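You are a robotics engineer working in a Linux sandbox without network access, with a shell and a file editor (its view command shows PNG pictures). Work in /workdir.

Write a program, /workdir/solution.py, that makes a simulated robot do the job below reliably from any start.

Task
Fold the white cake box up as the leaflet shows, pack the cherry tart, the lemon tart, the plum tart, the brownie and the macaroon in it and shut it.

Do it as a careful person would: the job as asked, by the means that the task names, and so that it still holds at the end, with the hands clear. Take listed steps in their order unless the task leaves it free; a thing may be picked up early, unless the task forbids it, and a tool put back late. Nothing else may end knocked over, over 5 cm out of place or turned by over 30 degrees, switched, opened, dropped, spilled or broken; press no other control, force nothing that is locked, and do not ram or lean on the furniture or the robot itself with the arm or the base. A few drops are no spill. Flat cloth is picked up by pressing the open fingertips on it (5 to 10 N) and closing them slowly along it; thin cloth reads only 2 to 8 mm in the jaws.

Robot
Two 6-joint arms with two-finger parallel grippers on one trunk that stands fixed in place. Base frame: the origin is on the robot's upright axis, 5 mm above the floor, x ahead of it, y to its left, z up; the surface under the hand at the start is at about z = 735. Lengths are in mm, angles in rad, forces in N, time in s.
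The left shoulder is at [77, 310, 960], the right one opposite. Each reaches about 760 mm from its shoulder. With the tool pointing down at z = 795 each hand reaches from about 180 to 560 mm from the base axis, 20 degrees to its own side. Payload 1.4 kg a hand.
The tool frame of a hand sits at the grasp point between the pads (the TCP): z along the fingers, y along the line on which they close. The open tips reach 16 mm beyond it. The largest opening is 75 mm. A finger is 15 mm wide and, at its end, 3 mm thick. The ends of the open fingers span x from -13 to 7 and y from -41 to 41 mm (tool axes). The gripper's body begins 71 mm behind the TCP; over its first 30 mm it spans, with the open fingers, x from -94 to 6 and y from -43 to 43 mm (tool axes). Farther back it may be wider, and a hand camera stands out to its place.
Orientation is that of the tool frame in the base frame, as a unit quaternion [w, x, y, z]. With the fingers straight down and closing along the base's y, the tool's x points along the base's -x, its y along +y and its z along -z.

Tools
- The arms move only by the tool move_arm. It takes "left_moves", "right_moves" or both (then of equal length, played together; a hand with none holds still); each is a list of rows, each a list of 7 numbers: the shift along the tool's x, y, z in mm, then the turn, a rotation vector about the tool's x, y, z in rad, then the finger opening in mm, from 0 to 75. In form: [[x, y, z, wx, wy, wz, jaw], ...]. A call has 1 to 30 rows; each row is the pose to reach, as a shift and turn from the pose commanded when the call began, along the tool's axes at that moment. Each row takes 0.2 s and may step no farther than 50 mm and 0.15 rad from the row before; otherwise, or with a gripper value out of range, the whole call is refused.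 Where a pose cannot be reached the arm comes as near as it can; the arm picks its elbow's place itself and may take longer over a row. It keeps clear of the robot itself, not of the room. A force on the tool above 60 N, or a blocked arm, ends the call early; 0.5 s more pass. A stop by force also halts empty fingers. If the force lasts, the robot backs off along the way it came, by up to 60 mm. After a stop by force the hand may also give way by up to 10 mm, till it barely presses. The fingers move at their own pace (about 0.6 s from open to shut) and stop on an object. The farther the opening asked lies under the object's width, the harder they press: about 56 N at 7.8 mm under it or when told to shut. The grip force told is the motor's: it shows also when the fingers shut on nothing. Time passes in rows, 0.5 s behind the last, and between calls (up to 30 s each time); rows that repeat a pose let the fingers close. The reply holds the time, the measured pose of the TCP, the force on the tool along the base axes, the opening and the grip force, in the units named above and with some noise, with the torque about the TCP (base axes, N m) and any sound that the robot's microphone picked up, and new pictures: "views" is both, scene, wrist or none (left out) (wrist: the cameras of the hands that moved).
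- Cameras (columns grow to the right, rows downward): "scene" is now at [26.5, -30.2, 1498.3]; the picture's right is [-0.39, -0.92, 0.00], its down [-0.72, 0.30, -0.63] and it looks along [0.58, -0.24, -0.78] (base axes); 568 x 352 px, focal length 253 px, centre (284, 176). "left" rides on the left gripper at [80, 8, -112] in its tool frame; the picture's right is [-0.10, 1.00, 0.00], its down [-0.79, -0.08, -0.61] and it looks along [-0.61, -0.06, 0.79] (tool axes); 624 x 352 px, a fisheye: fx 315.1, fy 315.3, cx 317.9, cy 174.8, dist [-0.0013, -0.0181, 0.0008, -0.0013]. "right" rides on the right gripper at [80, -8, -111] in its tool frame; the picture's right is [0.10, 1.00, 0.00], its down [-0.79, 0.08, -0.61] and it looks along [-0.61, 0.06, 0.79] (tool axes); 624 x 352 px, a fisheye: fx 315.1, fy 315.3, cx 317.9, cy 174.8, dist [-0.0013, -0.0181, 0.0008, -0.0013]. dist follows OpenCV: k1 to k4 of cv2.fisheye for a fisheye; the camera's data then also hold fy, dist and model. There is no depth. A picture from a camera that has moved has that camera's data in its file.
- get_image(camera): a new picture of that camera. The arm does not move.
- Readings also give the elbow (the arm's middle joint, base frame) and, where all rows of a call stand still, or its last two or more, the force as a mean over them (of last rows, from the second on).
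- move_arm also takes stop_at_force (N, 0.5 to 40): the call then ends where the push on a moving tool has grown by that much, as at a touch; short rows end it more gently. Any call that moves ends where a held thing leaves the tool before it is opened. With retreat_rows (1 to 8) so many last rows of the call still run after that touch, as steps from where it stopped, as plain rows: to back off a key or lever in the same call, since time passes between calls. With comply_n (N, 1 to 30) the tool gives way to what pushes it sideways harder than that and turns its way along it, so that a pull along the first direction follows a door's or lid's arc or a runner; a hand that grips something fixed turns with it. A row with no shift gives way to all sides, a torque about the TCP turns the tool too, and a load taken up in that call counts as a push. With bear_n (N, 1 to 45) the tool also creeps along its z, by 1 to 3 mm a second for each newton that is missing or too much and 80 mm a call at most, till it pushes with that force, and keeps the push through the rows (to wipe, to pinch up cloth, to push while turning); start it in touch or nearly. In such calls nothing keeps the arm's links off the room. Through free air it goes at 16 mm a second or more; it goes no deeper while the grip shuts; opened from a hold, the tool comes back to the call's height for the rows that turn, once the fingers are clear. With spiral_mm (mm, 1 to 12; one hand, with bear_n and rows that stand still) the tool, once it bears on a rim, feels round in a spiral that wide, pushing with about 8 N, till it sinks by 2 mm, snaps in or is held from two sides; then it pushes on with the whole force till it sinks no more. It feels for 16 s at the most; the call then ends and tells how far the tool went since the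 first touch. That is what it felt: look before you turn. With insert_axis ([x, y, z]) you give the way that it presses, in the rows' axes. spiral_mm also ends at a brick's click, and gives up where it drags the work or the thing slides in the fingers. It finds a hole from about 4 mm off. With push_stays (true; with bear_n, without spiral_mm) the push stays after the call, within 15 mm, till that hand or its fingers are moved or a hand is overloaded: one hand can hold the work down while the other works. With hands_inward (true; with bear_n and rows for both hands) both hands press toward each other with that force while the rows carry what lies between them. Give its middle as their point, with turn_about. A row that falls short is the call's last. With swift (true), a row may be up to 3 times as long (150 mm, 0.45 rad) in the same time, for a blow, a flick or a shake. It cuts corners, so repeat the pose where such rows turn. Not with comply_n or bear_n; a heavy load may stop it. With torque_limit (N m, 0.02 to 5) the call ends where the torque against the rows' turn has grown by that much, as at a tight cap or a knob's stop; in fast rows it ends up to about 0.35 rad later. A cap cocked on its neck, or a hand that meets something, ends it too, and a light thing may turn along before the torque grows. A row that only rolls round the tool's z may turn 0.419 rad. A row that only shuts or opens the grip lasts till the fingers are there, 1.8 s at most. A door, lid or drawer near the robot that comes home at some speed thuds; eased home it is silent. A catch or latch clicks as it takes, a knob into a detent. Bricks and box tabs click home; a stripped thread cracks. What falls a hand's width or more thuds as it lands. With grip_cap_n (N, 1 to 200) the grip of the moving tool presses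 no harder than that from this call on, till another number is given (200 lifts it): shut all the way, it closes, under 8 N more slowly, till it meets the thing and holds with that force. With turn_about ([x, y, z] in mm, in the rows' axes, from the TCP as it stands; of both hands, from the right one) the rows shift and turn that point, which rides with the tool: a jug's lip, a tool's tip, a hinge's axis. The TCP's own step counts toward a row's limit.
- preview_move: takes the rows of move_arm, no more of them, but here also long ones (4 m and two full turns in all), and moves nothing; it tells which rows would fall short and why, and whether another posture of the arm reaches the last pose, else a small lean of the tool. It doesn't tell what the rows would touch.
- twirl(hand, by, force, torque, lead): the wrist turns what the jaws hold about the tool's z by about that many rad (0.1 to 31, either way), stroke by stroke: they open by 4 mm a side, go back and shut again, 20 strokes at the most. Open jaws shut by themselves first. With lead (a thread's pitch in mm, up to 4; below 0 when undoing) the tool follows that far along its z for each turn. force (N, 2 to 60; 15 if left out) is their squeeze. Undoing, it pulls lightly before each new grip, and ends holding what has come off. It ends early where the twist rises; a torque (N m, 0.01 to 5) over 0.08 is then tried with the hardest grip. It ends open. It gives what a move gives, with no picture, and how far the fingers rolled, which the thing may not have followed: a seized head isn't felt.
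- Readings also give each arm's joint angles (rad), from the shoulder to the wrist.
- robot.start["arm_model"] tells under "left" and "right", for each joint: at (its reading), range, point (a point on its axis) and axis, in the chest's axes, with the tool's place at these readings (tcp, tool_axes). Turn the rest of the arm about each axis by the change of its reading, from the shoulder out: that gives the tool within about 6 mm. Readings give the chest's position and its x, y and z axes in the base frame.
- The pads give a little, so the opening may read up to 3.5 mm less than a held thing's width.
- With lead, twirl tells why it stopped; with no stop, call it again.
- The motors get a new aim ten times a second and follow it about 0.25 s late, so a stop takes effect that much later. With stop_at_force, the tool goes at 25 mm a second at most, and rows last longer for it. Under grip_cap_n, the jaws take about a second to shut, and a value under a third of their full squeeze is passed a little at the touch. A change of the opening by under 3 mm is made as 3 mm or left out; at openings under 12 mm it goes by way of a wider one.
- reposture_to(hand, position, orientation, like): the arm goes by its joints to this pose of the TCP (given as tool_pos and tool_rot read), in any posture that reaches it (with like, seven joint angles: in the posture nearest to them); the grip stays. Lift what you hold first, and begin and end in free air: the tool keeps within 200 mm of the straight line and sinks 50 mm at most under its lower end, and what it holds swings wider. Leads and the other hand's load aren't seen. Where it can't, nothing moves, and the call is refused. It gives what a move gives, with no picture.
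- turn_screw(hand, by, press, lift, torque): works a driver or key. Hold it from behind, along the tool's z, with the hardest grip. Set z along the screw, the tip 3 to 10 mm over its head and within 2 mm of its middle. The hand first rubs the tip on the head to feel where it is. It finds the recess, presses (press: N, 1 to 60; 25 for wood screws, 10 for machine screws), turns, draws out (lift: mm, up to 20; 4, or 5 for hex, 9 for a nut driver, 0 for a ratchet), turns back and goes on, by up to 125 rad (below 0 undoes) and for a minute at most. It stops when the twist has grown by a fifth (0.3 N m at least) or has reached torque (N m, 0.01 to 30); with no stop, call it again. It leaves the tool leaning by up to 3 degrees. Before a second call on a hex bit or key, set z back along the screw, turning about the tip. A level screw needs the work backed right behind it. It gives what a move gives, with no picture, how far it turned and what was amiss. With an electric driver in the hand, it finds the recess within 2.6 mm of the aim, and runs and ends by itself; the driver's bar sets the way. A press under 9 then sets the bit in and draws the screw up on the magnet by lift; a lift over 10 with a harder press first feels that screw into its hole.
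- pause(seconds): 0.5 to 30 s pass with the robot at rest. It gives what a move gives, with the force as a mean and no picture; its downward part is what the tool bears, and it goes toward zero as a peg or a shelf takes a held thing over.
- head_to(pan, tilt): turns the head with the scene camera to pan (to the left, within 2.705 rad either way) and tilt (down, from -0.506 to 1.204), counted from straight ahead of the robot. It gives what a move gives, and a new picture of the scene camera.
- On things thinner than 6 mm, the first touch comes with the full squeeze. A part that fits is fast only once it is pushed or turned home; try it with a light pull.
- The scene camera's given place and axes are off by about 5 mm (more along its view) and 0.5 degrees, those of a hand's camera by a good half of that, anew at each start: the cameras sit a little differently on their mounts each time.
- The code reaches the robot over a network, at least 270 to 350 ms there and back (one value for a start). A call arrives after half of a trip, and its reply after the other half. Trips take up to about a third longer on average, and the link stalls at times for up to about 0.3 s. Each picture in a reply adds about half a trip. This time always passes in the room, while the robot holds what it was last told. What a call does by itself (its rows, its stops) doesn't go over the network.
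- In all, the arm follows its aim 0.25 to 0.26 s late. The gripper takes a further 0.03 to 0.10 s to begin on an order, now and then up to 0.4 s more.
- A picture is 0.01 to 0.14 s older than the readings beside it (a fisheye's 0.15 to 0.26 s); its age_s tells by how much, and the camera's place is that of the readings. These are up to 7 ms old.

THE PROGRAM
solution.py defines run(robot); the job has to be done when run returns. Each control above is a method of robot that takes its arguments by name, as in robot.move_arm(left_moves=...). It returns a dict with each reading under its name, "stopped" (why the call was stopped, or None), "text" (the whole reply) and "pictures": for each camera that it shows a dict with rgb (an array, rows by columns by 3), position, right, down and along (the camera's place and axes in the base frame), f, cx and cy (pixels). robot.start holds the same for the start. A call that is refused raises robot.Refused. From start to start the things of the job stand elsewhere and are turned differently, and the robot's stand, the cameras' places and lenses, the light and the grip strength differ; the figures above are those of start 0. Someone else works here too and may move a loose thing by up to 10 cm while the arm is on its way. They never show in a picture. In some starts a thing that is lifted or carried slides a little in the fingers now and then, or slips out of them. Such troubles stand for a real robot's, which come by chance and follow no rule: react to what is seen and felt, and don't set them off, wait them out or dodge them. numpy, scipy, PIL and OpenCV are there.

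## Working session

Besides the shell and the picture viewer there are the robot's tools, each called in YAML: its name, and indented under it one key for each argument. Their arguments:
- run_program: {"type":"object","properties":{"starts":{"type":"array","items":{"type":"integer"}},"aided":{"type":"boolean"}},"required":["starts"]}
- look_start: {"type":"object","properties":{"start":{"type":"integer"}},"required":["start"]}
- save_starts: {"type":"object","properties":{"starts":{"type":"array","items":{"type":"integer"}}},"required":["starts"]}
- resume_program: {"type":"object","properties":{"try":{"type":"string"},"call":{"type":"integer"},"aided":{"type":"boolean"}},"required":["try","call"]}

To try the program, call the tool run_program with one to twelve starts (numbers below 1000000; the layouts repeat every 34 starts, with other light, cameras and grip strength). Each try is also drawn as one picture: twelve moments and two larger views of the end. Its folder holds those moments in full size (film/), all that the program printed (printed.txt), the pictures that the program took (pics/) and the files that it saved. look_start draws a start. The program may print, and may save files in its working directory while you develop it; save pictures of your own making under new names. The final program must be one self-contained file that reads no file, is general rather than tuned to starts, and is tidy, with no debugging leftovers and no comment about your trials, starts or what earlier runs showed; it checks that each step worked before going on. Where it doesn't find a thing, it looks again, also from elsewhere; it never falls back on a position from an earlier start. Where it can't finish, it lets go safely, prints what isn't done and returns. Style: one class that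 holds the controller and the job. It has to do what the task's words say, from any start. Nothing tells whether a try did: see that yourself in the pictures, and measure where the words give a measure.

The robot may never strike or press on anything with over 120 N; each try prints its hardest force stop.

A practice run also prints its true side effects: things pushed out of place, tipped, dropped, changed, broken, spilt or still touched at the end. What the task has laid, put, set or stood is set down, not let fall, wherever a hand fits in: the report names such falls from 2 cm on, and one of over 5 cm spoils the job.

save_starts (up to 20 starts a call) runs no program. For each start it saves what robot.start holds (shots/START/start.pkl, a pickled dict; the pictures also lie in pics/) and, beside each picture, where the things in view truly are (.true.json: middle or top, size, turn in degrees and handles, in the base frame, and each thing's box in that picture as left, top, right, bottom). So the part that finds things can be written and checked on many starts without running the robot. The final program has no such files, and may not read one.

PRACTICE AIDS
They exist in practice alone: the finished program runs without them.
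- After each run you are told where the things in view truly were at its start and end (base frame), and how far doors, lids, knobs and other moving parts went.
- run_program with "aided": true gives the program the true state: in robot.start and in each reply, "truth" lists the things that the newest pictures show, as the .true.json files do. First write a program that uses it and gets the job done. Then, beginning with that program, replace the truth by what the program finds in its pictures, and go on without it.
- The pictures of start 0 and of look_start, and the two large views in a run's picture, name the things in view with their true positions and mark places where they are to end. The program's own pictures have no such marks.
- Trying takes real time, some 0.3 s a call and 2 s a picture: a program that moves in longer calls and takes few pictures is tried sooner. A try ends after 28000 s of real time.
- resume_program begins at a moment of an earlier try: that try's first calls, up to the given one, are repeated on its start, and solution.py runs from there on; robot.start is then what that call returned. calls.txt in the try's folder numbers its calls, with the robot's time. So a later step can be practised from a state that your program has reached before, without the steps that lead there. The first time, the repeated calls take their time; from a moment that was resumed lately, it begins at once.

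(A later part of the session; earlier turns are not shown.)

resume_program:
  try: "090_start19"
  call: 136
  aided: true

```text
start 19: the program ran to its end; ended at 668 s after 4 calls; force stops 1, the hardest at 60 N; side effects: none; picture: runs/095_start19/film.png
truly, at the start (base frame, mm): white cake box middle [480.0, -255.0, 745.0], turned 159.0 degrees; cherry tart middle [415.0, 105.0, 767.0], turned -130.0 degrees; white cake box inside top [479.0, -257.0, 747.0], turned 159.0 degrees; lemon tart middle [467.0, 166.0, 767.0], turned -93.0 degrees; plum tart middle [520.0, 226.0, 767.0], turned -56.0 degrees; brownie middle [495.0, 84.0, 768.0], turned -122.0 degrees; macaroon middle [554.0, 152.0, 768.0], turned -130.0 degrees; white cake box right front ear middle [410.0, -111.0, 745.0], turned to 0.0 degrees (shut 90.0, open 0.0); white cake box right side middle [371.0, -213.0, 745.0], turned to 0.0 degrees (shut 90.0, open 0.0); cooling board middle [496.0, 142.0, 750.0], turned -40.0 degrees; white cake box right back ear middle [332.0, -312.0, 745.0], turned to 0.0 degrees (shut 90.0, open 0.0); white cake box front wall middle [519.0, -155.0, 745.0], turned to -0.0 degrees (shut 90.0, open 0.0); white cake box wall top middle [528.0, -133.0, 745.0], turned to -0.0 degrees (shut 90.0, open 0.0); white cake box inner wall middle [536.0, -111.0, 745.0], turned to 0.0 degrees (shut 90.0, open 0.0); white cake box back wall middle [441.0, -355.0, 745.0], turned to -0.0 degrees (shut 90.0, open 0.0); white cake box right lid wing middle [303.0, -414.0, 745.0], turned to 0.0 degrees (shut 90.0, open 0.0)
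truly, at the end (base frame, mm): white cake box middle [451.0, -191.0, 746.0], turned -170.0 degrees; cherry tart middle [415.0, 105.0, 767.0], turned -130.0 degrees; white cake box inside top [451.0, -192.0, 747.0], turned -170.0 degrees; lemon tart middle [467.0, 166.0, 767.0], turned -93.0 degrees; plum tart middle [520.0, 226.0, 767.0], turned -56.0 degrees; brownie middle [495.0, 84.0, 768.0], turned -122.0 degrees; macaroon middle [554.0, 152.0, 768.0], turned -130.0 degrees; white cake box wall top middle [437.0, -108.0, 787.0], turned to 80.2 degrees (shut 90.0, open 0.0); white cake box front wall middle [436.0, -105.0, 766.0], turned to 89.4 degrees (shut 90.0, open 0.0); white cake box inner wall middle [438.0, -112.0, 768.0], turned to 98.6 degrees (shut 90.0, open 0.0); white cake box left side middle [547.0, -174.0, 766.0], turned to 88.6 degrees (shut 90.0, open 0.0); white cake box right side middle [355.0, -207.0, 766.0], turned to 88.6 degrees (shut 90.0, open 0.0); white cake box left back ear middle [538.0, -261.0, 766.0], turned to 87.7 degrees (shut 90.0, open 0.0); white cake box right back ear middle [393.0, -286.0, 766.0], turned to 88.0 degrees (shut 90.0, open 0.0); white cake box back wall middle [469.0, -296.0, 746.0], turned to 0.0 degrees (shut 90.0, open 0.0); cooling board middle [496.0, 142.0, 750.0], turned -40.0 degrees
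truly, parts that move: white cake box right front ear turns from 90 (shut) to 0 (open) degrees: 0 at the start, -14 to 136.7 on the way, 89.5 at the end; white cake box right side turns from 90 (shut) to 0 (open) degrees: 0 at the start, 0 to 141 on the way, 88.6 at the end; white cake box right back ear turns from 90 (shut) to 0 (open) degrees: 0 at the start, -14 to 172 on the way, 88 at the end; white cake box front wall turns from 90 (shut) to 0 (open) degrees: -0 at the start, -0.2 to 90.9 on the way, 89.4 at the end; white cake box wall top turns from 90 (shut) to 0 (open) degrees: -0 at the start, -0.1 to 120.2 on the way, 80.2 at the end; white cake box inner wall turns from 90 (shut) to 0 (open) degrees: 0 at the start, -1.2 to 108.4 on the way, 98.6 at the end; white cake box back wall turns from 90 (shut) to 0 (open) degrees: -0 at the start, -0.8 to 0.2 on the way, 0 at the end; white cake box right lid wing turns from 90 (shut) to 0 (open) degrees: 0 at the start, 0 to 0.1 on the way, 0.1 at the end
```

```bash
cd /workdir; dev/nt.sh 095_19
```

```text
136 Stance(hand='left', flip=1, along=45, pitch=36)
137 [[-7, 12], [4, 12]] -1 F [-1. 2. 0.] w 9.0 g 41.6 [90, 72, 108, 90, 90, 88, 88] [447.0, -179.0, 750.0] 0 tab -80.2/3.1
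138 !! heard: click, click squeeze_home
138 [[-7, 8], [5, 8]] 1 F [5. -8. 4.] w 9.6 g 5.5 [90, 80, 100, 90, 90, 89, 89] [448.0, -178.0, 745.0] 0 tab -79.9/2.2
139 see 0.89 front=90 inner=109 moved [2.7 -9.2 -0. ] ERR inner 109/99
139 [[-11, 67], [31, 67]] 1 F [-4. 8. -1.] w 39.7 g 0.2 [89, 80, 99, 90, 90, 89, 89] [451.0, -191.0, 746.0] 0 tab -78.9/2.2
140 END t 664 cpu 5
```

```bash
cd /workdir; cat > dev/e_x.py <<'P'
def exp(s):
    st=s.upright(Stance('left',1,45,12))[1]; self=s
    def at(height, tilt, jaw, press=0., out=-3.4):
        return s.fingertip(frame, st, (out, height), tilt, jaw, (0, -press))
    hand, frame = st.hand, s.crease('front')
    s.move(**{hand: [*[at(13, -2, 36, out=-14)] * 4, at(13, -2, 0)]}, speed=70, hold=6, grip=200); rep(self,'left','front',*WATCH)
    s.move(**{hand: [at(12, 1, 0, 0)]}, hold=4, grip=14); rep(self,'left','front',*WATCH)
    ways = [*[at(12, 0, 40)] * 4, at(70, 0, 40)]
    s.see(s.move(**{hand: ways}, speed=80, hold=2, views='both'), 'front', 'inner'); rep(self,'left','front',*WATCH)
    s.press_home()
    s.call('get_image',camera='left')
P
dev/mk.sh dev/e_x.py runs/090_start19 136
```

```text
(no output)
```

resume_program:
  try: "090_start19"
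  call: 136
  aided: true

```text
start 19: the program ran to its end; ended at 663 s after 3 calls; force stops 0; side effects: cake box front is still touched; cake box inner is still touched; picture: runs/096_start19/film.png
truly, at the start (base frame, mm): white cake box middle [480.0, -255.0, 745.0], turned 159.0 degrees; cherry tart middle [415.0, 105.0, 767.0], turned -130.0 degrees; white cake box inside top [479.0, -257.0, 747.0], turned 159.0 degrees; lemon tart middle [467.0, 166.0, 767.0], turned -93.0 degrees; plum tart middle [520.0, 226.0, 767.0], turned -56.0 degrees; brownie middle [495.0, 84.0, 768.0], turned -122.0 degrees; macaroon middle [554.0, 152.0, 768.0], turned -130.0 degrees; white cake box right front ear middle [410.0, -111.0, 745.0], turned to 0.0 degrees (shut 90.0, open 0.0); white cake box right side middle [371.0, -213.0, 745.0], turned to 0.0 degrees (shut 90.0, open 0.0); cooling board middle [496.0, 142.0, 750.0], turned -40.0 degrees; white cake box right back ear middle [332.0, -312.0, 745.0], turned to 0.0 degrees (shut 90.0, open 0.0); white cake box front wall middle [519.0, -155.0, 745.0], turned to -0.0 degrees (shut 90.0, open 0.0); white cake box wall top middle [528.0, -133.0, 745.0], turned to -0.0 degrees (shut 90.0, open 0.0); white cake box inner wall middle [536.0, -111.0, 745.0], turned to 0.0 degrees (shut 90.0, open 0.0); white cake box back wall middle [441.0, -355.0, 745.0], turned to -0.0 degrees (shut 90.0, open 0.0); white cake box right lid wing middle [303.0, -414.0, 745.0], turned to 0.0 degrees (shut 90.0, open 0.0)
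truly, at the end (base frame, mm): white cake box middle [448.0, -159.0, 789.0], turned -169.0 degrees; cherry tart middle [415.0, 105.0, 767.0], turned -130.0 degrees; white cake box inside top [449.0, -161.0, 790.0], turned -169.0 degrees; lemon tart middle [467.0, 166.0, 767.0], turned -93.0 degrees; plum tart middle [520.0, 226.0, 767.0], turned -56.0 degrees; brownie middle [495.0, 84.0, 768.0], turned -122.0 degrees; macaroon middle [554.0, 152.0, 768.0], turned -130.0 degrees; white cake box inner wall middle [436.0, -97.0, 831.0], turned to 65.5 degrees (shut 90.0, open 0.0); white cake box front wall middle [432.0, -76.0, 821.0], turned to 83.5 degrees (shut 90.0, open 0.0); white cake box wall top middle [433.0, -79.0, 843.0], turned to 64.8 degrees (shut 90.0, open 0.0); white cake box left side middle [544.0, -143.0, 809.0], turned to 87.3 degrees (shut 90.0, open 0.0); white cake box right front ear middle [363.0, -95.0, 822.0], turned to 88.8 degrees (shut 90.0, open 0.0); white cake box right side middle [353.0, -181.0, 809.0], turned to 87.3 degrees (shut 90.0, open 0.0); white cake box left back ear middle [538.0, -230.0, 799.0], turned to 87.7 degrees (shut 90.0, open 0.0); white cake box back wall middle [469.0, -264.0, 774.0], turned to -0.1 degrees (shut 90.0, open 0.0); white cake box right back ear middle [392.0, -258.0, 799.0], turned to 88.0 degrees (shut 90.0, open 0.0)
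truly, parts that move: white cake box right front ear turns from 90 (shut) to 0 (open) degrees: 0 at the start, 0 to 88.8 on the way, 88.8 at the end; white cake box right side turns from 90 (shut) to 0 (open) degrees: 0 at the start, 0 to 89.4 on the way, 87.3 at the end; white cake box right back ear turns from 90 (shut) to 0 (open) degrees: 0 at the start, 0 to 88.1 on the way, 88 at the end; white cake box front wall turns from 90 (shut) to 0 (open) degrees: -0 at the start, -0 to 89.6 on the way, 83.5 at the end; white cake box wall top turns from 90 (shut) to 0 (open) degrees: -0 at the start, -0 to 93.4 on the way, 64.8 at the end; white cake box inner wall turns from 90 (shut) to 0 (open) degrees: 0 at the start, 0 to 107.4 on the way, 65.5 at the end; white cake box back wall turns from 90 (shut) to 0 (open) degrees: -0 at the start, -0.1 to 2.3 on the way, -0.1 at the end; white cake box right lid wing turns from 90 (shut) to 0 (open) degrees: 0 at the start, 0 to 0 on the way, 0 at the end
```

```bash
cd /workdir; dev/nt.sh 096_19
```

```text
137 [[-13, 13], [0, 12]] -2 F [3. -6. -1.] w 10.9 g 51.6 [90, 71, 106, '-', '-', 88, 88] [451.0, -182.0, 748.0] 2 tab -78.1/3.4
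138 [[-12, 19], [1, 19]] 1 F [1. 0. 2.] w 10.7 g 11.7 [90, 70, 107, '-', '-', 88, 88] [454.0, -179.0, 752.0] 4 tab -78.3/3.4
139 EXC Trouble('the box does not look as it should') ['see:2018', 'see:881']
139 END t 663 cpu 5
```

```bash
cd /workdir; python3 - <<'P'
s=open('dev/p4_fold.py').read()
s=s.replace("""        ways = [*[at(7, 0, 0)] * 2, *[at(9, 0, 40)] * 4, at(70, 0, 40)]""","""        ways = [*[at(9, 0, 0)] * 2, *[at(11, 0, 75)] * 5, at(70, 0, 75)]""")
open('dev/p4_fold.py','w').write(s)
P
cat > dev/e_x.py <<'P'
def exp(s):
    st=s.upright(Stance('left',1,45,0))[1]; s.say(st)
    s.squeeze_home(st)
    if s.clicks<2: s.press_home()
    s.call('get_image',camera='left')
P
dev/mk.sh dev/e_x.py runs/090_start31 171
```

```text
(no output)
```

resume_program:
  try: "090_start31"
  call: 171
  aided: true

```text
start 31: the program ran to its end; ended at 711 s after 5 calls; force stops 0; side effects: none; picture: runs/097_start31/film.png
truly, at the start (base frame, mm): white cake box middle [410.0, -6.0, 733.0], turned -164.0 degrees; cherry tart middle [317.0, 404.0, 754.0], turned 107.0 degrees; white cake box inside top [411.0, -7.0, 734.0], turned -164.0 degrees; lemon tart middle [339.0, 327.0, 754.0], turned 144.0 degrees; plum tart middle [361.0, 250.0, 754.0], turned -179.0 degrees; brownie middle [255.0, 349.0, 755.0], turned 115.0 degrees; macaroon middle [280.0, 262.0, 756.0], turned 107.0 degrees; white cake box right front ear middle [268.0, 67.0, 733.0], turned to 0.0 degrees (shut 90.0, open 0.0); white cake box right side middle [297.0, -38.0, 733.0], turned to 0.0 degrees (shut 90.0, open 0.0); white cake box front wall middle [381.0, 97.0, 733.0], turned to -0.0 degrees (shut 90.0, open 0.0); white cake box wall top middle [374.0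, 120.0, 733.0], turned to -0.0 degrees (shut 90.0, open 0.0); white cake box inner wall middle [368.0, 143.0, 733.0], turned to 0.0 degrees (shut 90.0, open 0.0); white cake box right back ear middle [327.0, -140.0, 733.0], turned to 0.0 degrees (shut 90.0, open 0.0); cooling board middle [304.0, 316.0, 737.0], turned -163.0 degrees; white cake box back wall middle [440.0, -109.0, 733.0], turned to -0.0 degrees (shut 90.0, open 0.0); white cake box left front ear middle [493.0, 131.0, 733.0], turned to 0.0 degrees (shut 90.0, open 0.0)
truly, at the end (base frame, mm): white cake box middle [418.0, -109.0, 733.0], turned -170.0 degrees; cherry tart middle [317.0, 404.0, 754.0], turned 107.0 degrees; white cake box inside top [418.0, -111.0, 734.0], turned -170.0 degrees; lemon tart middle [339.0, 327.0, 754.0], turned 144.0 degrees; plum tart middle [361.0, 250.0, 754.0], turned -179.0 degrees; brownie middle [255.0, 349.0, 755.0], turned 115.0 degrees; macaroon middle [280.0, 262.0, 756.0], turned 107.0 degrees; white cake box wall top middle [404.0, -27.0, 774.0], turned to 80.8 degrees (shut 90.0, open 0.0); white cake box front wall middle [403.0, -23.0, 753.0], turned to 89.3 degrees (shut 90.0, open 0.0); white cake box inner wall middle [404.0, -30.0, 755.0], turned to 98.1 degrees (shut 90.0, open 0.0); white cake box left side middle [514.0, -93.0, 753.0], turned to 88.4 degrees (shut 90.0, open 0.0); white cake box right side middle [322.0, -126.0, 753.0], turned to 88.4 degrees (shut 90.0, open 0.0); white cake box left back ear middle [505.0, -180.0, 754.0], turned to 87.5 degrees (shut 90.0, open 0.0); white cake box back wall middle [436.0, -215.0, 733.0], turned to 0.0 degrees (shut 90.0, open 0.0); white cake box right back ear middle [359.0, -204.0, 754.0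], turned to 88.0 degrees (shut 90.0, open 0.0); white cake box lid middle [453.0, -315.0, 733.0], turned to -0.0 degrees (shut 90.0, open 0.0)
truly, parts that move: white cake box right front ear turns from 90 (shut) to 0 (open) degrees: 0 at the start, -25.5 to 148 on the way, 89.5 at the end; white cake box right side turns from 90 (shut) to 0 (open) degrees: 0 at the start, 0 to 147.2 on the way, 88.4 at the end; white cake box front wall turns from 90 (shut) to 0 (open) degrees: -0 at the start, -0.1 to 89.9 on the way, 89.3 at the end; white cake box wall top turns from 90 (shut) to 0 (open) degrees: -0 at the start, -0 to 122.2 on the way, 80.8 at the end; white cake box inner wall turns from 90 (shut) to 0 (open) degrees: 0 at the start, 0 to 109.6 on the way, 98.1 at the end; white cake box right back ear turns from 90 (shut) to 0 (open) degrees: 0 at the start, -25.8 to 167.1 on the way, 88 at the end; white cake box back wall turns from 90 (shut) to 0 (open) degrees: -0 at the start, -1.2 to -0 on the way, 0 at the end; white cake box left front ear turns from 90 (shut) to 0 (open) degrees: 0 at the start, -11.7 to 149.6 on the way, 89.5 at the end
```

```bash
cd /workdir; dev/nt.sh 097_31
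```

```text
171 Stance(hand='left', flip=1, along=45, pitch=8)
172 [[-11, 4], [0, 4]] -2 F [2. -4. 1.] w 8.4 g 56.1 [90, 71, 110, 90, 90, 88, 88] [418.0, -104.0, 734.0] 1 tab -80.2/3.3
173 [[-8, 2], [4, 3]] 2 F [3. -7. 5.] w 9.6 g 5.9 [90, 76, 105, 90, 90, 88, 88] [417.0, -100.0, 733.0] 0 tab -80.1/2.7
174 [[-7, 0], [5, 1]] 2 F [-5. 6. 11.] w 9.7 g 6.1 [90, 77, 103, 90, 90, 88, 88] [417.0, -100.0, 733.0] 0 tab -80.2/2.6
175 !! heard: click, click squeeze_home
175 see 0.86 front=91 inner=108 moved [-3.2 -7.4 -0.6] ERR inner 108/98
175 [[-29, 55], [48, 59]] 2 F [3. -3. -0.] w 75.0 g 0.0 [89, 81, 98, 90, 90, 88, 88] [418.0, -109.0, 733.0] 0 tab -79.0/2.2
176 END t 706 cpu 5
```

```bash
cd /workdir; cat > dev/e_x.py <<'P'
def exp(s):
    st=s.upright(Stance('left',1,45,0))[1]; s.say(st)
    s.squeeze_home(st)
    s.press_home()
P
dev/mk.sh dev/e_x.py runs/090_start31 171
```

```text
(no output)
```

resume_program:
  try: "090_start31"
  call: 171
  aided: true

```text
start 31: the program ran to its end; ended at 720 s after 7 calls; force stops 0; side effects: none; picture: runs/098_start31/film.png
truly, at the start (base frame, mm): white cake box middle [410.0, -6.0, 733.0], turned -164.0 degrees; cherry tart middle [317.0, 404.0, 754.0], turned 107.0 degrees; white cake box inside top [411.0, -7.0, 734.0], turned -164.0 degrees; lemon tart middle [339.0, 327.0, 754.0], turned 144.0 degrees; plum tart middle [361.0, 250.0, 754.0], turned -179.0 degrees; brownie middle [255.0, 349.0, 755.0], turned 115.0 degrees; macaroon middle [280.0, 262.0, 756.0], turned 107.0 degrees; white cake box right front ear middle [268.0, 67.0, 733.0], turned to 0.0 degrees (shut 90.0, open 0.0); white cake box right side middle [297.0, -38.0, 733.0], turned to 0.0 degrees (shut 90.0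, open 0.0); white cake box front wall middle [381.0, 97.0, 733.0], turned to -0.0 degrees (shut 90.0, open 0.0); white cake box wall top middle [374.0, 120.0, 733.0], turned to -0.0 degrees (shut 90.0, open 0.0); white cake box inner wall middle [368.0, 143.0, 733.0], turned to 0.0 degrees (shut 90.0, open 0.0); white cake box right back ear middle [327.0, -140.0, 733.0], turned to 0.0 degrees (shut 90.0, open 0.0); cooling board middle [304.0, 316.0, 737.0], turned -163.0 degrees; white cake box back wall middle [440.0, -109.0, 733.0], turned to -0.0 degrees (shut 90.0, open 0.0); white cake box left front ear middle [493.0, 131.0, 733.0], turned to 0.0 degrees (shut 90.0, open 0.0)
truly, at the end (base frame, mm): white cake box middle [417.0, -103.0, 733.0], turned -170.0 degrees; cherry tart middle [317.0, 404.0, 754.0], turned 107.0 degrees; white cake box inside top [417.0, -105.0, 734.0], turned -170.0 degrees; lemon tart middle [339.0, 327.0, 754.0], turned 144.0 degrees; plum tart middle [361.0, 250.0, 754.0], turned -179.0 degrees; brownie middle [255.0, 349.0, 755.0], turned 115.0 degrees; macaroon middle [280.0, 262.0, 756.0], turned 107.0 degrees; white cake box wall top middle [403.0, -21.0, 774.0], turned to 90.6 degrees (shut 90.0, open 0.0); white cake box inner wall middle [403.0, -24.0, 753.0], turned to 88.4 degrees (shut 90.0, open 0.0); white cake box front wall middle [402.0, -17.0, 753.0], turned to 89.3 degrees (shut 90.0, open 0.0); white cake box right side middle [322.0, -120.0, 753.0], turned to 89.1 degrees (shut 90.0, open 0.0); white cake box left side middle [512.0, -86.0, 753.0], turned to 89.1 degrees (shut 90.0, open 0.0); white cake box right back ear middle [359.0, -198.0, 753.0], turned to 88.0 degrees (shut 90.0, open 0.0); white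 cake box left back ear middle [504.0, -173.0, 753.0], turned to 87.5 degrees (shut 90.0, open 0.0); white cake box back wall middle [435.0, -209.0, 733.0], turned to -0.1 degrees (shut 90.0, open 0.0); white cake box lid middle [453.0, -309.0, 733.0], turned to 0.1 degrees (shut 90.0, open 0.0)
truly, parts that move: white cake box right front ear turns from 90 (shut) to 0 (open) degrees: 0 at the start, 0 to 0 on the way, 0 at the end; white cake box right side turns from 90 (shut) to 0 (open) degrees: 0 at the start, 0 to 89.1 on the way, 89.1 at the end; white cake box front wall turns from 90 (shut) to 0 (open) degrees: -0 at the start, -0 to 89.9 on the way, 89.3 at the end; white cake box wall top turns from 90 (shut) to 0 (open) degrees: -0 at the start, -0 to 90.6 on the way, 90.6 at the end; white cake box inner wall turns from 90 (shut) to 0 (open) degrees: 0 at the start, 0 to 107.7 on the way, 88.4 at the end; white cake box right back ear turns from 90 (shut) to 0 (open) degrees: 0 at the start, 0 to 88.1 on the way, 88 at the end; white cake box back wall turns from 90 (shut) to 0 (open) degrees: -0 at the start, -0.2 to -0 on the way, -0.1 at the end; white cake box left front ear turns from 90 (shut) to 0 (open) degrees: 0 at the start, 0 to 0 on the way, 0 at the end
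```

```bash
cd /workdir; dev/nt.sh 098_31; dev/nt.sh 090_19 225 280 | head -40
```

```text
171 Stance(hand='left', flip=1, along=45, pitch=8)
172 [[-7, 4], [4, 4]] -1 F [-1. 0. 0.] w 8.5 g 54.9 [90, 73, 108, '-', '-', 88, 88] [417.0, -100.0, 733.0] 0 tab -80.2/3.1
173 [[-6, 2], [6, 3]] 2 F [-6. 6. 5.] w 9.6 g 5.9 [90, 75, 105, '-', '-', 88, 88] [417.0, -99.0, 733.0] 0 tab -80.1/2.8
174 [[-6, 1], [6, 1]] 2 F [0. -1. 11.] w 9.6 g 6.0 [90, 76, 104, '-', '-', 88, 88] [417.0, -99.0, 733.0] 0 tab -80.1/2.7
175 !! heard: click, click squeeze_home
175 see 0.86 front=90 inner=110 moved [-3.9 -2.2 -0.5] ERR inner 110/98
175 [[-34, 54], [43, 57]] 2 F [5. -6. -1.] w 74.6 g 0.0 [89, 81, 98, '-', '-', 88, 88] [417.0, -103.0, 733.0] 0 tab -79.0/2.2
176 see 0.81 ERR inner 111/98
177 [[-7, 39], [-7, 39]] 0 F [-1. 3. 19.] w 74.3 g 0.0 [89, 91, 88, '-', '-', 89, 89] [417.0, -103.0, 733.0] 0 tab -79.0/1.0
178 [[-3, 64], [-3, 65]] 2 F [-1. 4. -2.] w 74.6 g 0.1 [89, 91, 88, '-', '-', 89, 89] [417.0, -103.0, 733.0] 0 tab -79.0/1.0
178 END t 720 cpu 4
225 plum tart at [527. 221.] err [7. -5. 4. 0.] tilt 0
228 plum tart at [516. 218.] err [-4. -8. 0. 0.] tilt 0
231 plum tart at [537. 230.] err [17. 4. 1. 0.] tilt 0
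234 plum tart at [532. 210.] err [12. -16. -5. 0.] tilt 0
235 plum tart at [544. 209.] err [24. -17. -9. 0.] tilt 0
235 FAIL the plum tart keeps moving ['pack:1754', 'take:1739']
238 PACK THE PLUM TART (left (544 209 747 0 52 0) (336 -258 748 -15 48 0)) room 8 cpu 1
242 plum tart at [532. 219.] err [12. -7. 4. 0.] tilt 0
245 plum tart at [518. 215.] err [-2. -11. -0. 0.] tilt 0
248 FAIL the plum tart is not where it was ['pack:1754', 'take:1738', 'find_near:2019', 'find_near:1658']
252 PACK THE PLUM TART (right (518 215 756 30 52 0) (340 -188 748 105 48 0)) room 13 cpu 1
256 plum tart at [527. 223.] err [7. -3. 3. 0.] tilt 0
259 plum tart at [522. 215.] err [2. -11. -1. 0.] tilt 0
262 plum tart at [536. 231.] err [16. 5. 1. 0.] tilt 0
265 FAIL the plum tart is not where it was ['pack:1754', 'take:1738', 'find_near:2019', 'find_near:1658']
268 PACK THE PLUM TART (left (536 231 757 -15 59 11) (336 -259 748 -105 48 11)) room 8 cpu 1
272 plum tart at [533. 218.] err [13. -8. 4. 0.] tilt 0
275 FAIL the plum tart is not where it was ['pack:1754', 'take:1738', 'find_near:2019', 'find_near:1658']
277 END t 1310 cpu 188
```

```bash
cd /workdir; rm -f /tmp/*.png; dev/nt.sh 090_19 205 225; python3 - <<'P'
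import pickle,sys
sys.path.insert(0,'dev')
from lib import *
L=pickle.load(open('runs/090_start19/log.pkl','rb'))
for name,r,e in L:
    if e and e.get('n',0) in (225,228,231,234,235,242,245,248,256,259,262,265,272,275):
        h=list(r['pictures'])[0]; print(e['n'],h,r[h+'_tool_pos'],np.round(r[h+'_joint angles'],2).tolist())
P
python3 dev/ov.py 3 0.8 090_19:L:234 090_19:L:235 090_19:L:275 090_19:R:228 090_19:L:231 090_19:L:265
```

```text
205 BRING THE BOX TO WHERE IT CAN BE SHUT (l+1/0/18 r-1/0/28) room 26 cpu 0
205 PACK THE CHERRY TART (right (412 103 756 45 25 0) (436 -191 748 75 25 0)) room 25 cpu 1
207 cherry tart at [413. 98.] err [-2. -8. 4. 0.] tilt 0
208 cherry tart at [413. 97.] err [-2. -9. 4. 0.] tilt 0
212 cherry tart in [439. -193.] err [-7. -15. 4. 0.] tilt 0
212 PACK THE LEMON TART (right (470 153 757 45 35 0) (434 -263 748 0 35 0)) room 38 cpu 0
216 lemon tart at [466. 154.] err [-1. -12. 5. 0.] tilt 0
217 lemon tart at [466. 157.] err [-1. -9. 6. 0.] tilt 0
221 lemon tart in [438. -262.] err [-9. -11. 2. 0.] tilt 0
221 PACK THE PLUM TART (right (526 213 757 60 52 0) (339 -189 748 105 48 0)) room 13 cpu 1
225 plum tart at [527. 221.] err [7. -5. 4. 0.] tilt 0
225 right [514.6, 222.9, 844.9] [0.85, 1.25, 0.0, 0.67, 0.27, 1.59, 0.11]
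228 left [513.3, 235.6, 805.8] [0.11, 0.5, 0.0, 2.2, -0.42, 1.48, -0.04]
231 right [503.6, 228.2, 820.2] [0.87, 1.26, 0.0, 0.74, 0.19, 1.61, 0.13]
234 left [525.5, 245.7, 804.2] [0.08, 0.53, 0.0, 2.16, -0.42, 1.46, -0.06]
235 left [521.0, 223.5, 797.9] [0.14, 0.55, 0.0, 2.17, -0.45, 1.5, -0.02]
242 right [514.1, 223.1, 840.9] [0.81, 1.29, 0.0, 0.59, 0.31, 1.34, -0.08]
245 left [519.4, 231.9, 805.7] [0.2, 0.52, 0.0, 2.17, -0.4, 1.76, 0.17]
248 right [503.2, 229.6, 819.0] [0.92, 1.31, 0.0, 0.62, 0.28, 1.84, 0.32]
256 right [513.5, 221.3, 840.3] [0.85, 1.24, 0.0, 0.69, 0.26, 1.59, 0.11]
259 left [517.3, 239.3, 807.4] [0.03, 0.52, 0.0, 2.14, -0.34, 1.22, -0.27]
262 right [509.7, 224.6, 821.4] [0.86, 1.26, 0.0, 0.73, 0.2, 1.6, 0.12]
265 left [524.0, 247.5, 802.2] [0.01, 0.56, 0.0, 2.11, -0.33, 1.2, -0.29]
272 right [515.4, 219.9, 844.4] [0.8, 1.27, 0.0, 0.61, 0.31, 1.34, -0.08]
275 left [510.7, 235.6, 804.5] [0.11, 0.52, 0.0, 2.33, -0.68, 1.47, -0.04]
```

View /tmp/a.png

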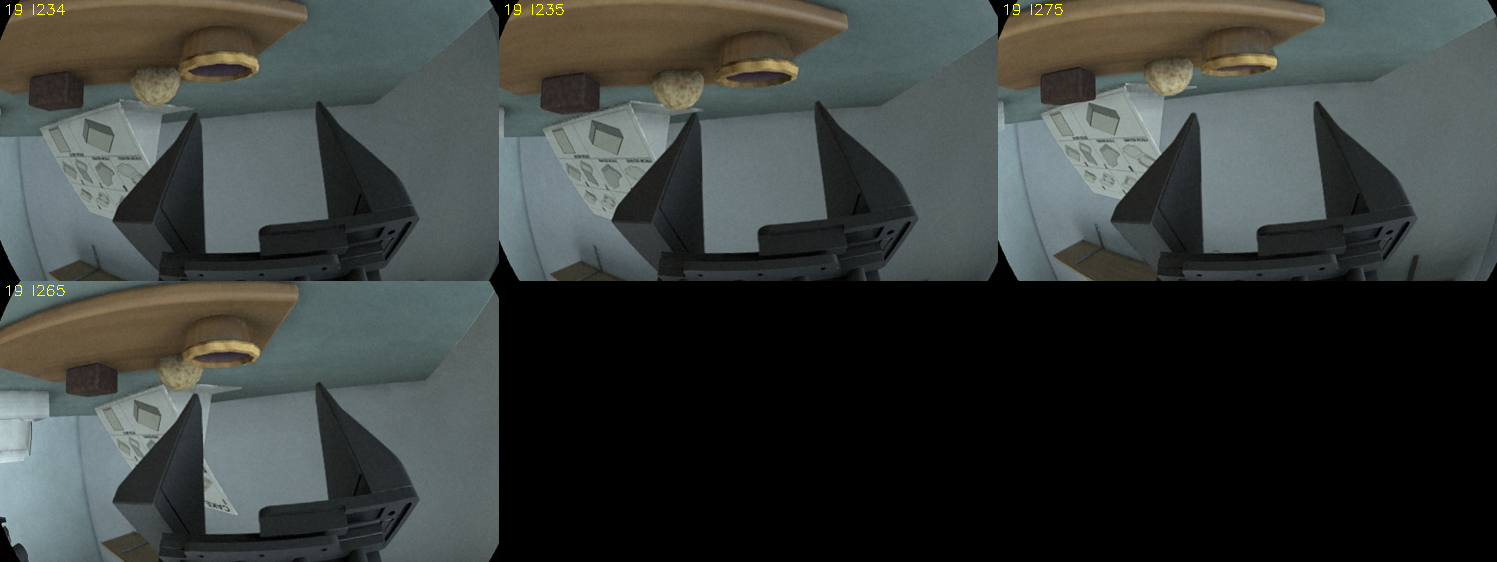

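```bash
cd /workdir; cat dev/p5_plan.py
```

```text
    # ------------------------------------------------------------------ moving the box to where the arms reach

    @staticmethod
    def laid(places, points):
        """Points of the box frame, seen from above, for each place (x, y, yaw) of the box."""
        spots = (places[:, 0] + 1j * places[:, 1])[:, None] + np.exp(1j * places[:, 2:]) * (points[:, 0] + 1j * points[:, 1])
        return np.dstack([spots.real, spots.imag])

    def footing(self, places):
        """For places of the box: how far it keeps from other things, and how far its floor and all of it are on the table."""
        points = apply(inverse(self.box()), self.box_points())[:, :2]
        hull = points[ConvexHull(points).vertices]
        outline = cells(self.laid(places, finer([*hull, hull[0]], 6)))
        floor = cells(self.laid(places, np.array(PANELS['floor'][3])))
        return sample(self.free, outline).min(1), sample(self.table, floor).min(1), sample(self.table, outline).min(1)

    def slide_path(self, target):
        """Places along the shortest clear way for the box to the target; None if there is none."""
        middle = apply(inverse(self.box()), self.box_points()).mean(0, keepdims=True)
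        ends = np.array([self.x[PLACE], target])
        ends[:, :2] = self.laid(ends, middle)[:, 0]
        turn, paths = wrapped(target[2] - self.x[5]), []
        for by in [turn] + [turn - 2 * np.pi * np.sign(turn)] * int(abs(turn) > 2):
            ends[1, 2] = ends[0, 2] + by
            for dx, dy, share in product(range(-120, 121, 30), range(-120, 121, 30), (.5, .1, .9)):
                via = np.array([*ends[:, :2].mean(0) + [dx, dy], ends[0, 2] + by * share])
                paths.append(finer([ends[0], via, ends[1]], 6 + int(4 * abs(turn))))
        paths = np.array(sorted(paths, key=lambda path: np.linalg.norm(np.diff(path, axis=0) * [1, 1, 150], axis=1).sum()))
        places = paths.reshape(-1, 3)
        places[:, :2] = self.laid(places, -middle)[:, 0]
        free, floor, _ = (part.reshape(len(paths), -1) for part in self.footing(places))
        clear = (free.min(1) > min(free[0, 0] - 1, 12)) & (floor.min(1) > min(floor[0, 0] - 1, -60))
        return places.reshape(paths.shape)[clear.argmax()] if clear.any() else None

    def pinching(self, grip, place, height=18, jaw=0):
        """The jaws upright round a wall of the box, if that lay at the place."""
        name, stance = grip
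        x = self.x.copy()
        x[PLACE] = place
        return self.fingertip(self.box(x) @ inverse(self.box()) @ self.crease(name), stance,
                              (-3.4 if name == 'front' else 1, height), 0, jaw)

    def slide_grip(self, path):
        """The wall and stance by which the box gets farthest along a path, and that part of the path."""
        points, best = self.obstacles(box=False), (1, None)
        own = self.box_points()
        at_first = np.vstack([points, own[own[:, 2] > self.x[2] + 75], self.contents()])
        walls = [name for name in ('sideR', 'sideL', 'front') if self.angle(name) > 70]
        for stance, name in product(self.stances(('right', 'left'), (0, 35, -35), (0, 15, 28)), walls):
            if self.room(stance.hand, [self.pinching((name, stance), path[0], z, 44) for z in (18, 70)], at_first) > 3:
                count = 0
                while count < len(path) and self.room(
                        stance.hand, [self.pinching((name, stance), path[count], z) for z in (18, 70)], points) > 3:
                    count += 1
                best = max(best, (count, (name, stance)), key=lambda item: item[0])
                if count == len(path):
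                    break
        return best[1], path[:best[0]]

    def slide(self, target):
        """Takes the box by a standing wall and slides it to a place, with new grips as they are needed."""
        for _ in range(6):
            if np.linalg.norm(target[:2] - self.x[:2]) < 8 and abs(wrapped(target[2] - self.x[5])) < .05:
                return
            path = self.slide_path(target)
            grip, path = (None, None) if path is None else self.slide_grip(path)
            if grip is None:
                break
            hand, at = grip[1].hand, partial(self.pinching, grip)
            self.calibrate(hand)
            self.park(OTHER[hand])
            self.hover(hand, lambda: at(self.x[PLACE], 70, 44))
            if np.linalg.norm(path[0, :2] - self.x[:2]) > 10:
                continue
            here, there = self.x[PLACE], path[-1]
            self.move(**{hand: [at(here, 70, 44), at(here, 18, 44), at(here)]}, speed=80, hold=5, grip=25)
            if self.reading[hand + '_gripper_width'] > 14:
                raise Trouble('the jaws did not close on the wall')
            self.move(**{hand: [at(place) for place in path[1:]]}, speed=70, hold=2)
            self.x[PLACE] = there
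            self.see(self.move(**{hand: [at(there, 18, 44)] * 3 + [at(there, 70, 44)]}, speed=80, hold=2, grip=200, views='both'))
        raise Trouble('the box cannot be slid to where the arms reach it')

    def drag(self, step):
        """Draws the box under a fingertip to a place near by where the step has room."""
        shifts = np.array([shift for shift in product(range(-120, 121, 15), range(-120, 121, 15), [0]) if any(shift)])
        shifts = shifts[np.argsort(np.linalg.norm(shifts, axis=1) + np.linalg.norm(self.x[PLACE] + shifts - WORKPLACE, axis=1) / 2)]
        places = self.x[PLACE] + shifts
        free, floor, _ = self.footing(np.vstack([places + 10 * unit(shifts), self.x[PLACE]]))
        best, shift = 0, None
        for i in np.flatnonzero((free > min(free[-1] - 1, 12))[:-1] & (floor[:-1] > 15)):
            merit = self.prospects(places[i], [step])
            if merit > best + .03:
                best, shift = merit, shifts[i] + 10 * unit(shifts[i])
            if best > 1.3:
                break
        if shift is None:
            raise Trouble('there is no place at which the arms reach the box')
        points = self.obstacles()

        def ways(option):
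            hand, lean = option
            spot = apply(self.box(), [0, 60, CARD + .1 * lean])
            R, force = self.downward(hand, spot, lean=lean), -12 * UP

            def at(offset, push=0 * UP):
                return Way(pose(R, spot + offset - R @ TIP), 0., np.r_[push, np.cross(R @ TIP, push)])

            return [at(60 * UP), at(5 * UP), at(-UP)._replace(speed=30), at(0, force), at(0, force + 4 * unit(shift)),
                    at(shift, force + 4 * unit(shift)), at(shift, force), at(shift + 3 * UP), at(shift + 70 * UP)]

        room, option = self.roomiest(product(('right', 'left'), (20, 35, 45)), lambda each: self.room(each[0], ways(each), points))
        if room < 0:
            raise Trouble('the box is out of reach')
        hand = option[0]
        self.calibrate(hand)
        self.hover(hand, lambda: ways(option)[0])
        reply = self.move(**{hand: ways(option)}, speed=60, hold=2, views='both')
        self.x[PLACE] += shift
        self.loosen(20, 8)
        self.see(reply)

    def prospects(self, place, steps):
        """For how many of the steps in a row there is room with the box at a place; the fraction tells how much."""
        saved, least, count = self.x, AMPLE, 0
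        self.x = saved.copy()
        self.x[PLACE] = place
        for step in steps:
            room = step.plan()[0]
            if room < ENOUGH + 5:
                break
            least, count = min(least, room), count + 1
        self.x = saved
        return count and count + least / AMPLE / 2

    def best_place(self, steps):
        """A free place for the box at which the most steps can be done; None if the first can be done nowhere."""
        shifts = np.array(list(product(range(-75, 136, 15), range(-225, 126, 25), np.radians(range(-40, 41, 8)))))
        places = WORKPLACE + shifts
        free, floor, whole = self.footing(places)
        cost = ((shifts / [30, 60, .22]) ** 2).sum(1) + np.clip(20 - whole, 0, 60) / 12
        places = places[[i for i in np.argsort(cost) if free[i] > 18 and floor[i] > 8]]
        best, few = (0, None), [*places[:24], *places[24:300:8], *places[300::25]]
        for count, place in enumerate([*few, *places[24:]]):
            if best[0] > len(steps) or best[0] and count >= len(few):
                break
            merit = self.prospects(place, steps)
            if merit > best[0] and self.slide_path(place) is not None:
                best = (merit, place)
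        return best[1]

    def make_room(self, steps):
        """Moves the box if the first of the steps lacks room. Returns how the hands stand for that step."""
        room, choice = steps[0].plan()
        if room < ENOUGH:
            if self.slide_grip([self.x[PLACE]] * 2)[0] is None or self.failures == 2:
                self.drag(steps[0])
            elif (place := self.best_place(steps)) is not None:
                self.slide(place)
            room, choice = steps[0].plan()
        if room < 0:
            raise Trouble('the arms do not reach')
        return choice
```

```bash
cd /workdir; python3 - <<'P'
s=open('dev/p6_pack.py').read()
s=s.replace('''    def pack_stances(self, kind):
''','''    def pack_stances(self, kind, hands=HANDS):
''')
s=s.replace("hands = sorted(HANDS, key=lambda hand: np.linalg.norm(place[:3] - SHOULDER[hand]))","hands = sorted(hands, key=lambda hand: np.linalg.norm(place[:3] - SHOULDER[hand]))")
a=s.index('    def take(self'); b=s.index('    def set_down(')
s=s[:a]+'''    def take(self, kind):
        """Looks at a pastry with one hand, from ever closer, and grips it. Returns the hand and the grasps, as pack_stances does."""
        hands, level = HANDS, self.loose[kind][2]
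        for looks in range(6):
            room, choice = self.pack_stances(kind, hands)
            if room < 0 or choice is None:
                raise Trouble(f'no hand gets at the {kind}')
            hand, start, _ = choice
            at = partial(self.gripping, start, jaw=PASTRIES[kind].width + 24)
            hands, above = [hand], at(max(30 if looks else 50, start.pitch))
            off = np.linalg.norm(gap(self.goal[hand].pose, above.pose) * [1, 1, 1, 40, 40, 40])
            if looks > 1 and off < 6 * looks:
                self.move(**{hand: [above, at(0), at(0), at(0, jaw=0)]}, speed=80, hold=8, grip=2.5)
                if not -11 < self.reading[hand + '_gripper_width'] - PASTRIES[kind].width < 8:
                    raise Trouble(f'the jaws did not close on the {kind}')
                return choice
            self.calibrate(hand)
            self.park(OTHER[hand])
            reply = self.move(**{hand: [above] if off < 45 else self.route(hand, above.pose, above.jaw)}, hold=2, views='wrist')
            self.loose[kind][2] = level
            self.find_near(hand, reply, kind, self.loose[kind])
        raise Trouble(f'the {kind} keeps moving')

'''+s[b:]
open('dev/p6_pack.py','w').write(s)
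s=open('dev/p4_fold.py').read()
a=s.index('    def press_home('); b=s.index('    # ------------------------------------------------------------------ the back wall')
s=s[:a]+'''    def press_home(self):
        """Both open fingertips press on the top of the double wall, over its tabs, if a hand has room for that."""
        def room(option):
            return self.room(option.hand, [self.holding(option, 42, 15), self.holding(option, 75)], points)

        points = self.obstacles(box=False)
        least, hold = self.roomiest([Hold(hand, 0, -80, heading, pitch)
                                     for pitch, hand, heading in product((0, 12, 24), HANDS, (90, -90))], room)
        if least > 0:
            at = partial(self.holding, hold)
            self.park(OTHER[hold.hand])
            self.hover(hold.hand, lambda: at(75))
            self.move(**{hold.hand: [at(75), at(48), at(42)._replace(speed=30), *[at(42, 15)] * 4, at(42), at(75)]}, speed=80); rep(self,hold.hand,'front',*WATCH)

    def double_wall(self, pair):
        """Rolls the inner wall down, if it is not, and locks its tabs in the floor."""
        def over(height):
            return self.fingertip(self.crease('front'), stance, (-12, height), 0, 50)

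        holder, roller = pair
        stance = self.upright(roller)[1]
        if self.clicks < 2:
            if self.angle('front') + self.angle('top') + self.angle('inner') > 245:
                self.park(holder.hand)
                self.hover(roller.hand, lambda: over(70))
                self.move(**{roller.hand: [over(70), over(13)]}, speed=80)
            else:
                self.roll_down(holder, roller)
            self.squeeze_home(stance)
        if self.clicks or self.angle('front') > 80:
            self.press_home()
        if self.clicks < 2:
            raise Trouble('the tabs did not click home')
        self.loosen(**LOCKED)
        self.rims = self.rim_points(locked=True)

'''+s[b:]
open('dev/p4_fold.py','w').write(s)
P
sed -i "s/LOCKED = {'front': (89, 1), 'top': (81, 1), 'inner': (98, 1)/LOCKED = {'front': (89, 1), 'top': (88, 1), 'inner': (91, 1)/" dev/p0_head.py
dev/part.sh 090_19 221 'plum' 'shut the lid'
```

```text
(no output)
```

resume_program:
  try: "090_start19"
  call: 221
  aided: true

```text
start 19: the program ran to its end; ended at 1073 s after 8 calls; force stops 0; side effects: none; picture: runs/099_start19/film.png
truly, at the start (base frame, mm): white cake box middle [480.0, -255.0, 745.0], turned 159.0 degrees; cherry tart middle [415.0, 105.0, 767.0], turned -130.0 degrees; white cake box inside top [479.0, -257.0, 747.0], turned 159.0 degrees; lemon tart middle [467.0, 166.0, 767.0], turned -93.0 degrees; plum tart middle [520.0, 226.0, 767.0], turned -56.0 degrees; brownie middle [495.0, 84.0, 768.0], turned -122.0 degrees; macaroon middle [554.0, 152.0, 768.0], turned -130.0 degrees; white cake box right front ear middle [410.0, -111.0, 745.0], turned to 0.0 degrees (shut 90.0, open 0.0); white cake box right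 side middle [371.0, -213.0, 745.0], turned to 0.0 degrees (shut 90.0, open 0.0); cooling board middle [496.0, 142.0, 750.0], turned -40.0 degrees; white cake box right back ear middle [332.0, -312.0, 745.0], turned to 0.0 degrees (shut 90.0, open 0.0); white cake box front wall middle [519.0, -155.0, 745.0], turned to -0.0 degrees (shut 90.0, open 0.0); white cake box wall top middle [528.0, -133.0, 745.0], turned to -0.0 degrees (shut 90.0, open 0.0); white cake box inner wall middle [536.0, -111.0, 745.0], turned to 0.0 degrees (shut 90.0, open 0.0); white cake box back wall middle [441.0, -355.0, 745.0], turned to -0.0 degrees (shut 90.0, open 0.0); white cake box right lid wing middle [303.0, -414.0, 745.0], turned to 0.0 degrees (shut 90.0, open 0.0)
truly, at the end (base frame, mm): white cake box middle [394.0, -213.0, 745.0], turned 179.0 degrees; cherry tart middle [446.0, -178.0, 758.0], turned -100.0 degrees; white cake box inside top [394.0, -214.0, 747.0], turned 179.0 degrees; lemon tart middle [447.0, -251.0, 758.0], turned -138.0 degrees; plum tart middle [520.0, 226.0, 767.0], turned -56.0 degrees; brownie middle [496.0, 85.0, 768.0], turned -123.0 degrees; macaroon middle [554.0, 152.0, 768.0], turned -130.0 degrees; white cake box lid flap middle [390.0, -473.0, 868.0], turned to 60.9 degrees (shut 90.0, open 0.0); white cake box right lid wing middle [298.0, -397.0, 824.0], turned to 83.2 degrees (shut 90.0, open 0.0); white cake box lid middle [391.0, -404.0, 809.0], turned to -0.3 degrees (shut 90.0, open 0.0); white cake box left lid wing middle [484.0, -400.0, 824.0], turned to 86.5 degrees (shut 90.0, open 0.0); white cake box right back ear middle [319.0, -295.0, 766.0], turned to 88.6 degrees (shut 90.0, open 0.0); white cake box back wall middle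 [393.0, -317.0, 756.0], turned to 31.5 degrees (shut 90.0, open 0.0); white cake box right side middle [297.0, -211.0, 766.0], turned to 88.6 degrees (shut 90.0, open 0.0); white cake box left back ear middle [467.0, -297.0, 766.0], turned to 88.6 degrees (shut 90.0, open 0.0); white cake box left side middle [491.0, -214.0, 766.0], turned to 88.5 degrees (shut 90.0, open 0.0)
truly, parts that move: white cake box right front ear turns from 90 (shut) to 0 (open) degrees: 0 at the start, 0 to 0 on the way, 0 at the end; white cake box right side turns from 90 (shut) to 0 (open) degrees: 0 at the start, 0 to 89.6 on the way, 88.6 at the end; white cake box right back ear turns from 90 (shut) to 0 (open) degrees: 0 at the start, 0 to 88.7 on the way, 88.6 at the end; white cake box front wall turns from 90 (shut) to 0 (open) degrees: -0 at the start, -0 to 89.8 on the way, 89.3 at the end; white cake box wall top turns from 90 (shut) to 0 (open) degrees: -0 at the start, -0 to 93.4 on the way, 81.4 at the end; white cake box inner wall turns from 90 (shut) to 0 (open) degrees: 0 at the start, 0 to 108.4 on the way, 97.5 at the end; white cake box back wall turns from 90 (shut) to 0 (open) degrees: -0 at the start, -1.2 to 80.5 on the way, 31.5 at the end; white cake box right lid wing turns from 90 (shut) to 0 (open) degrees: 0 at the start, 0 to 149.2 on the way, 83.2 at the end
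```

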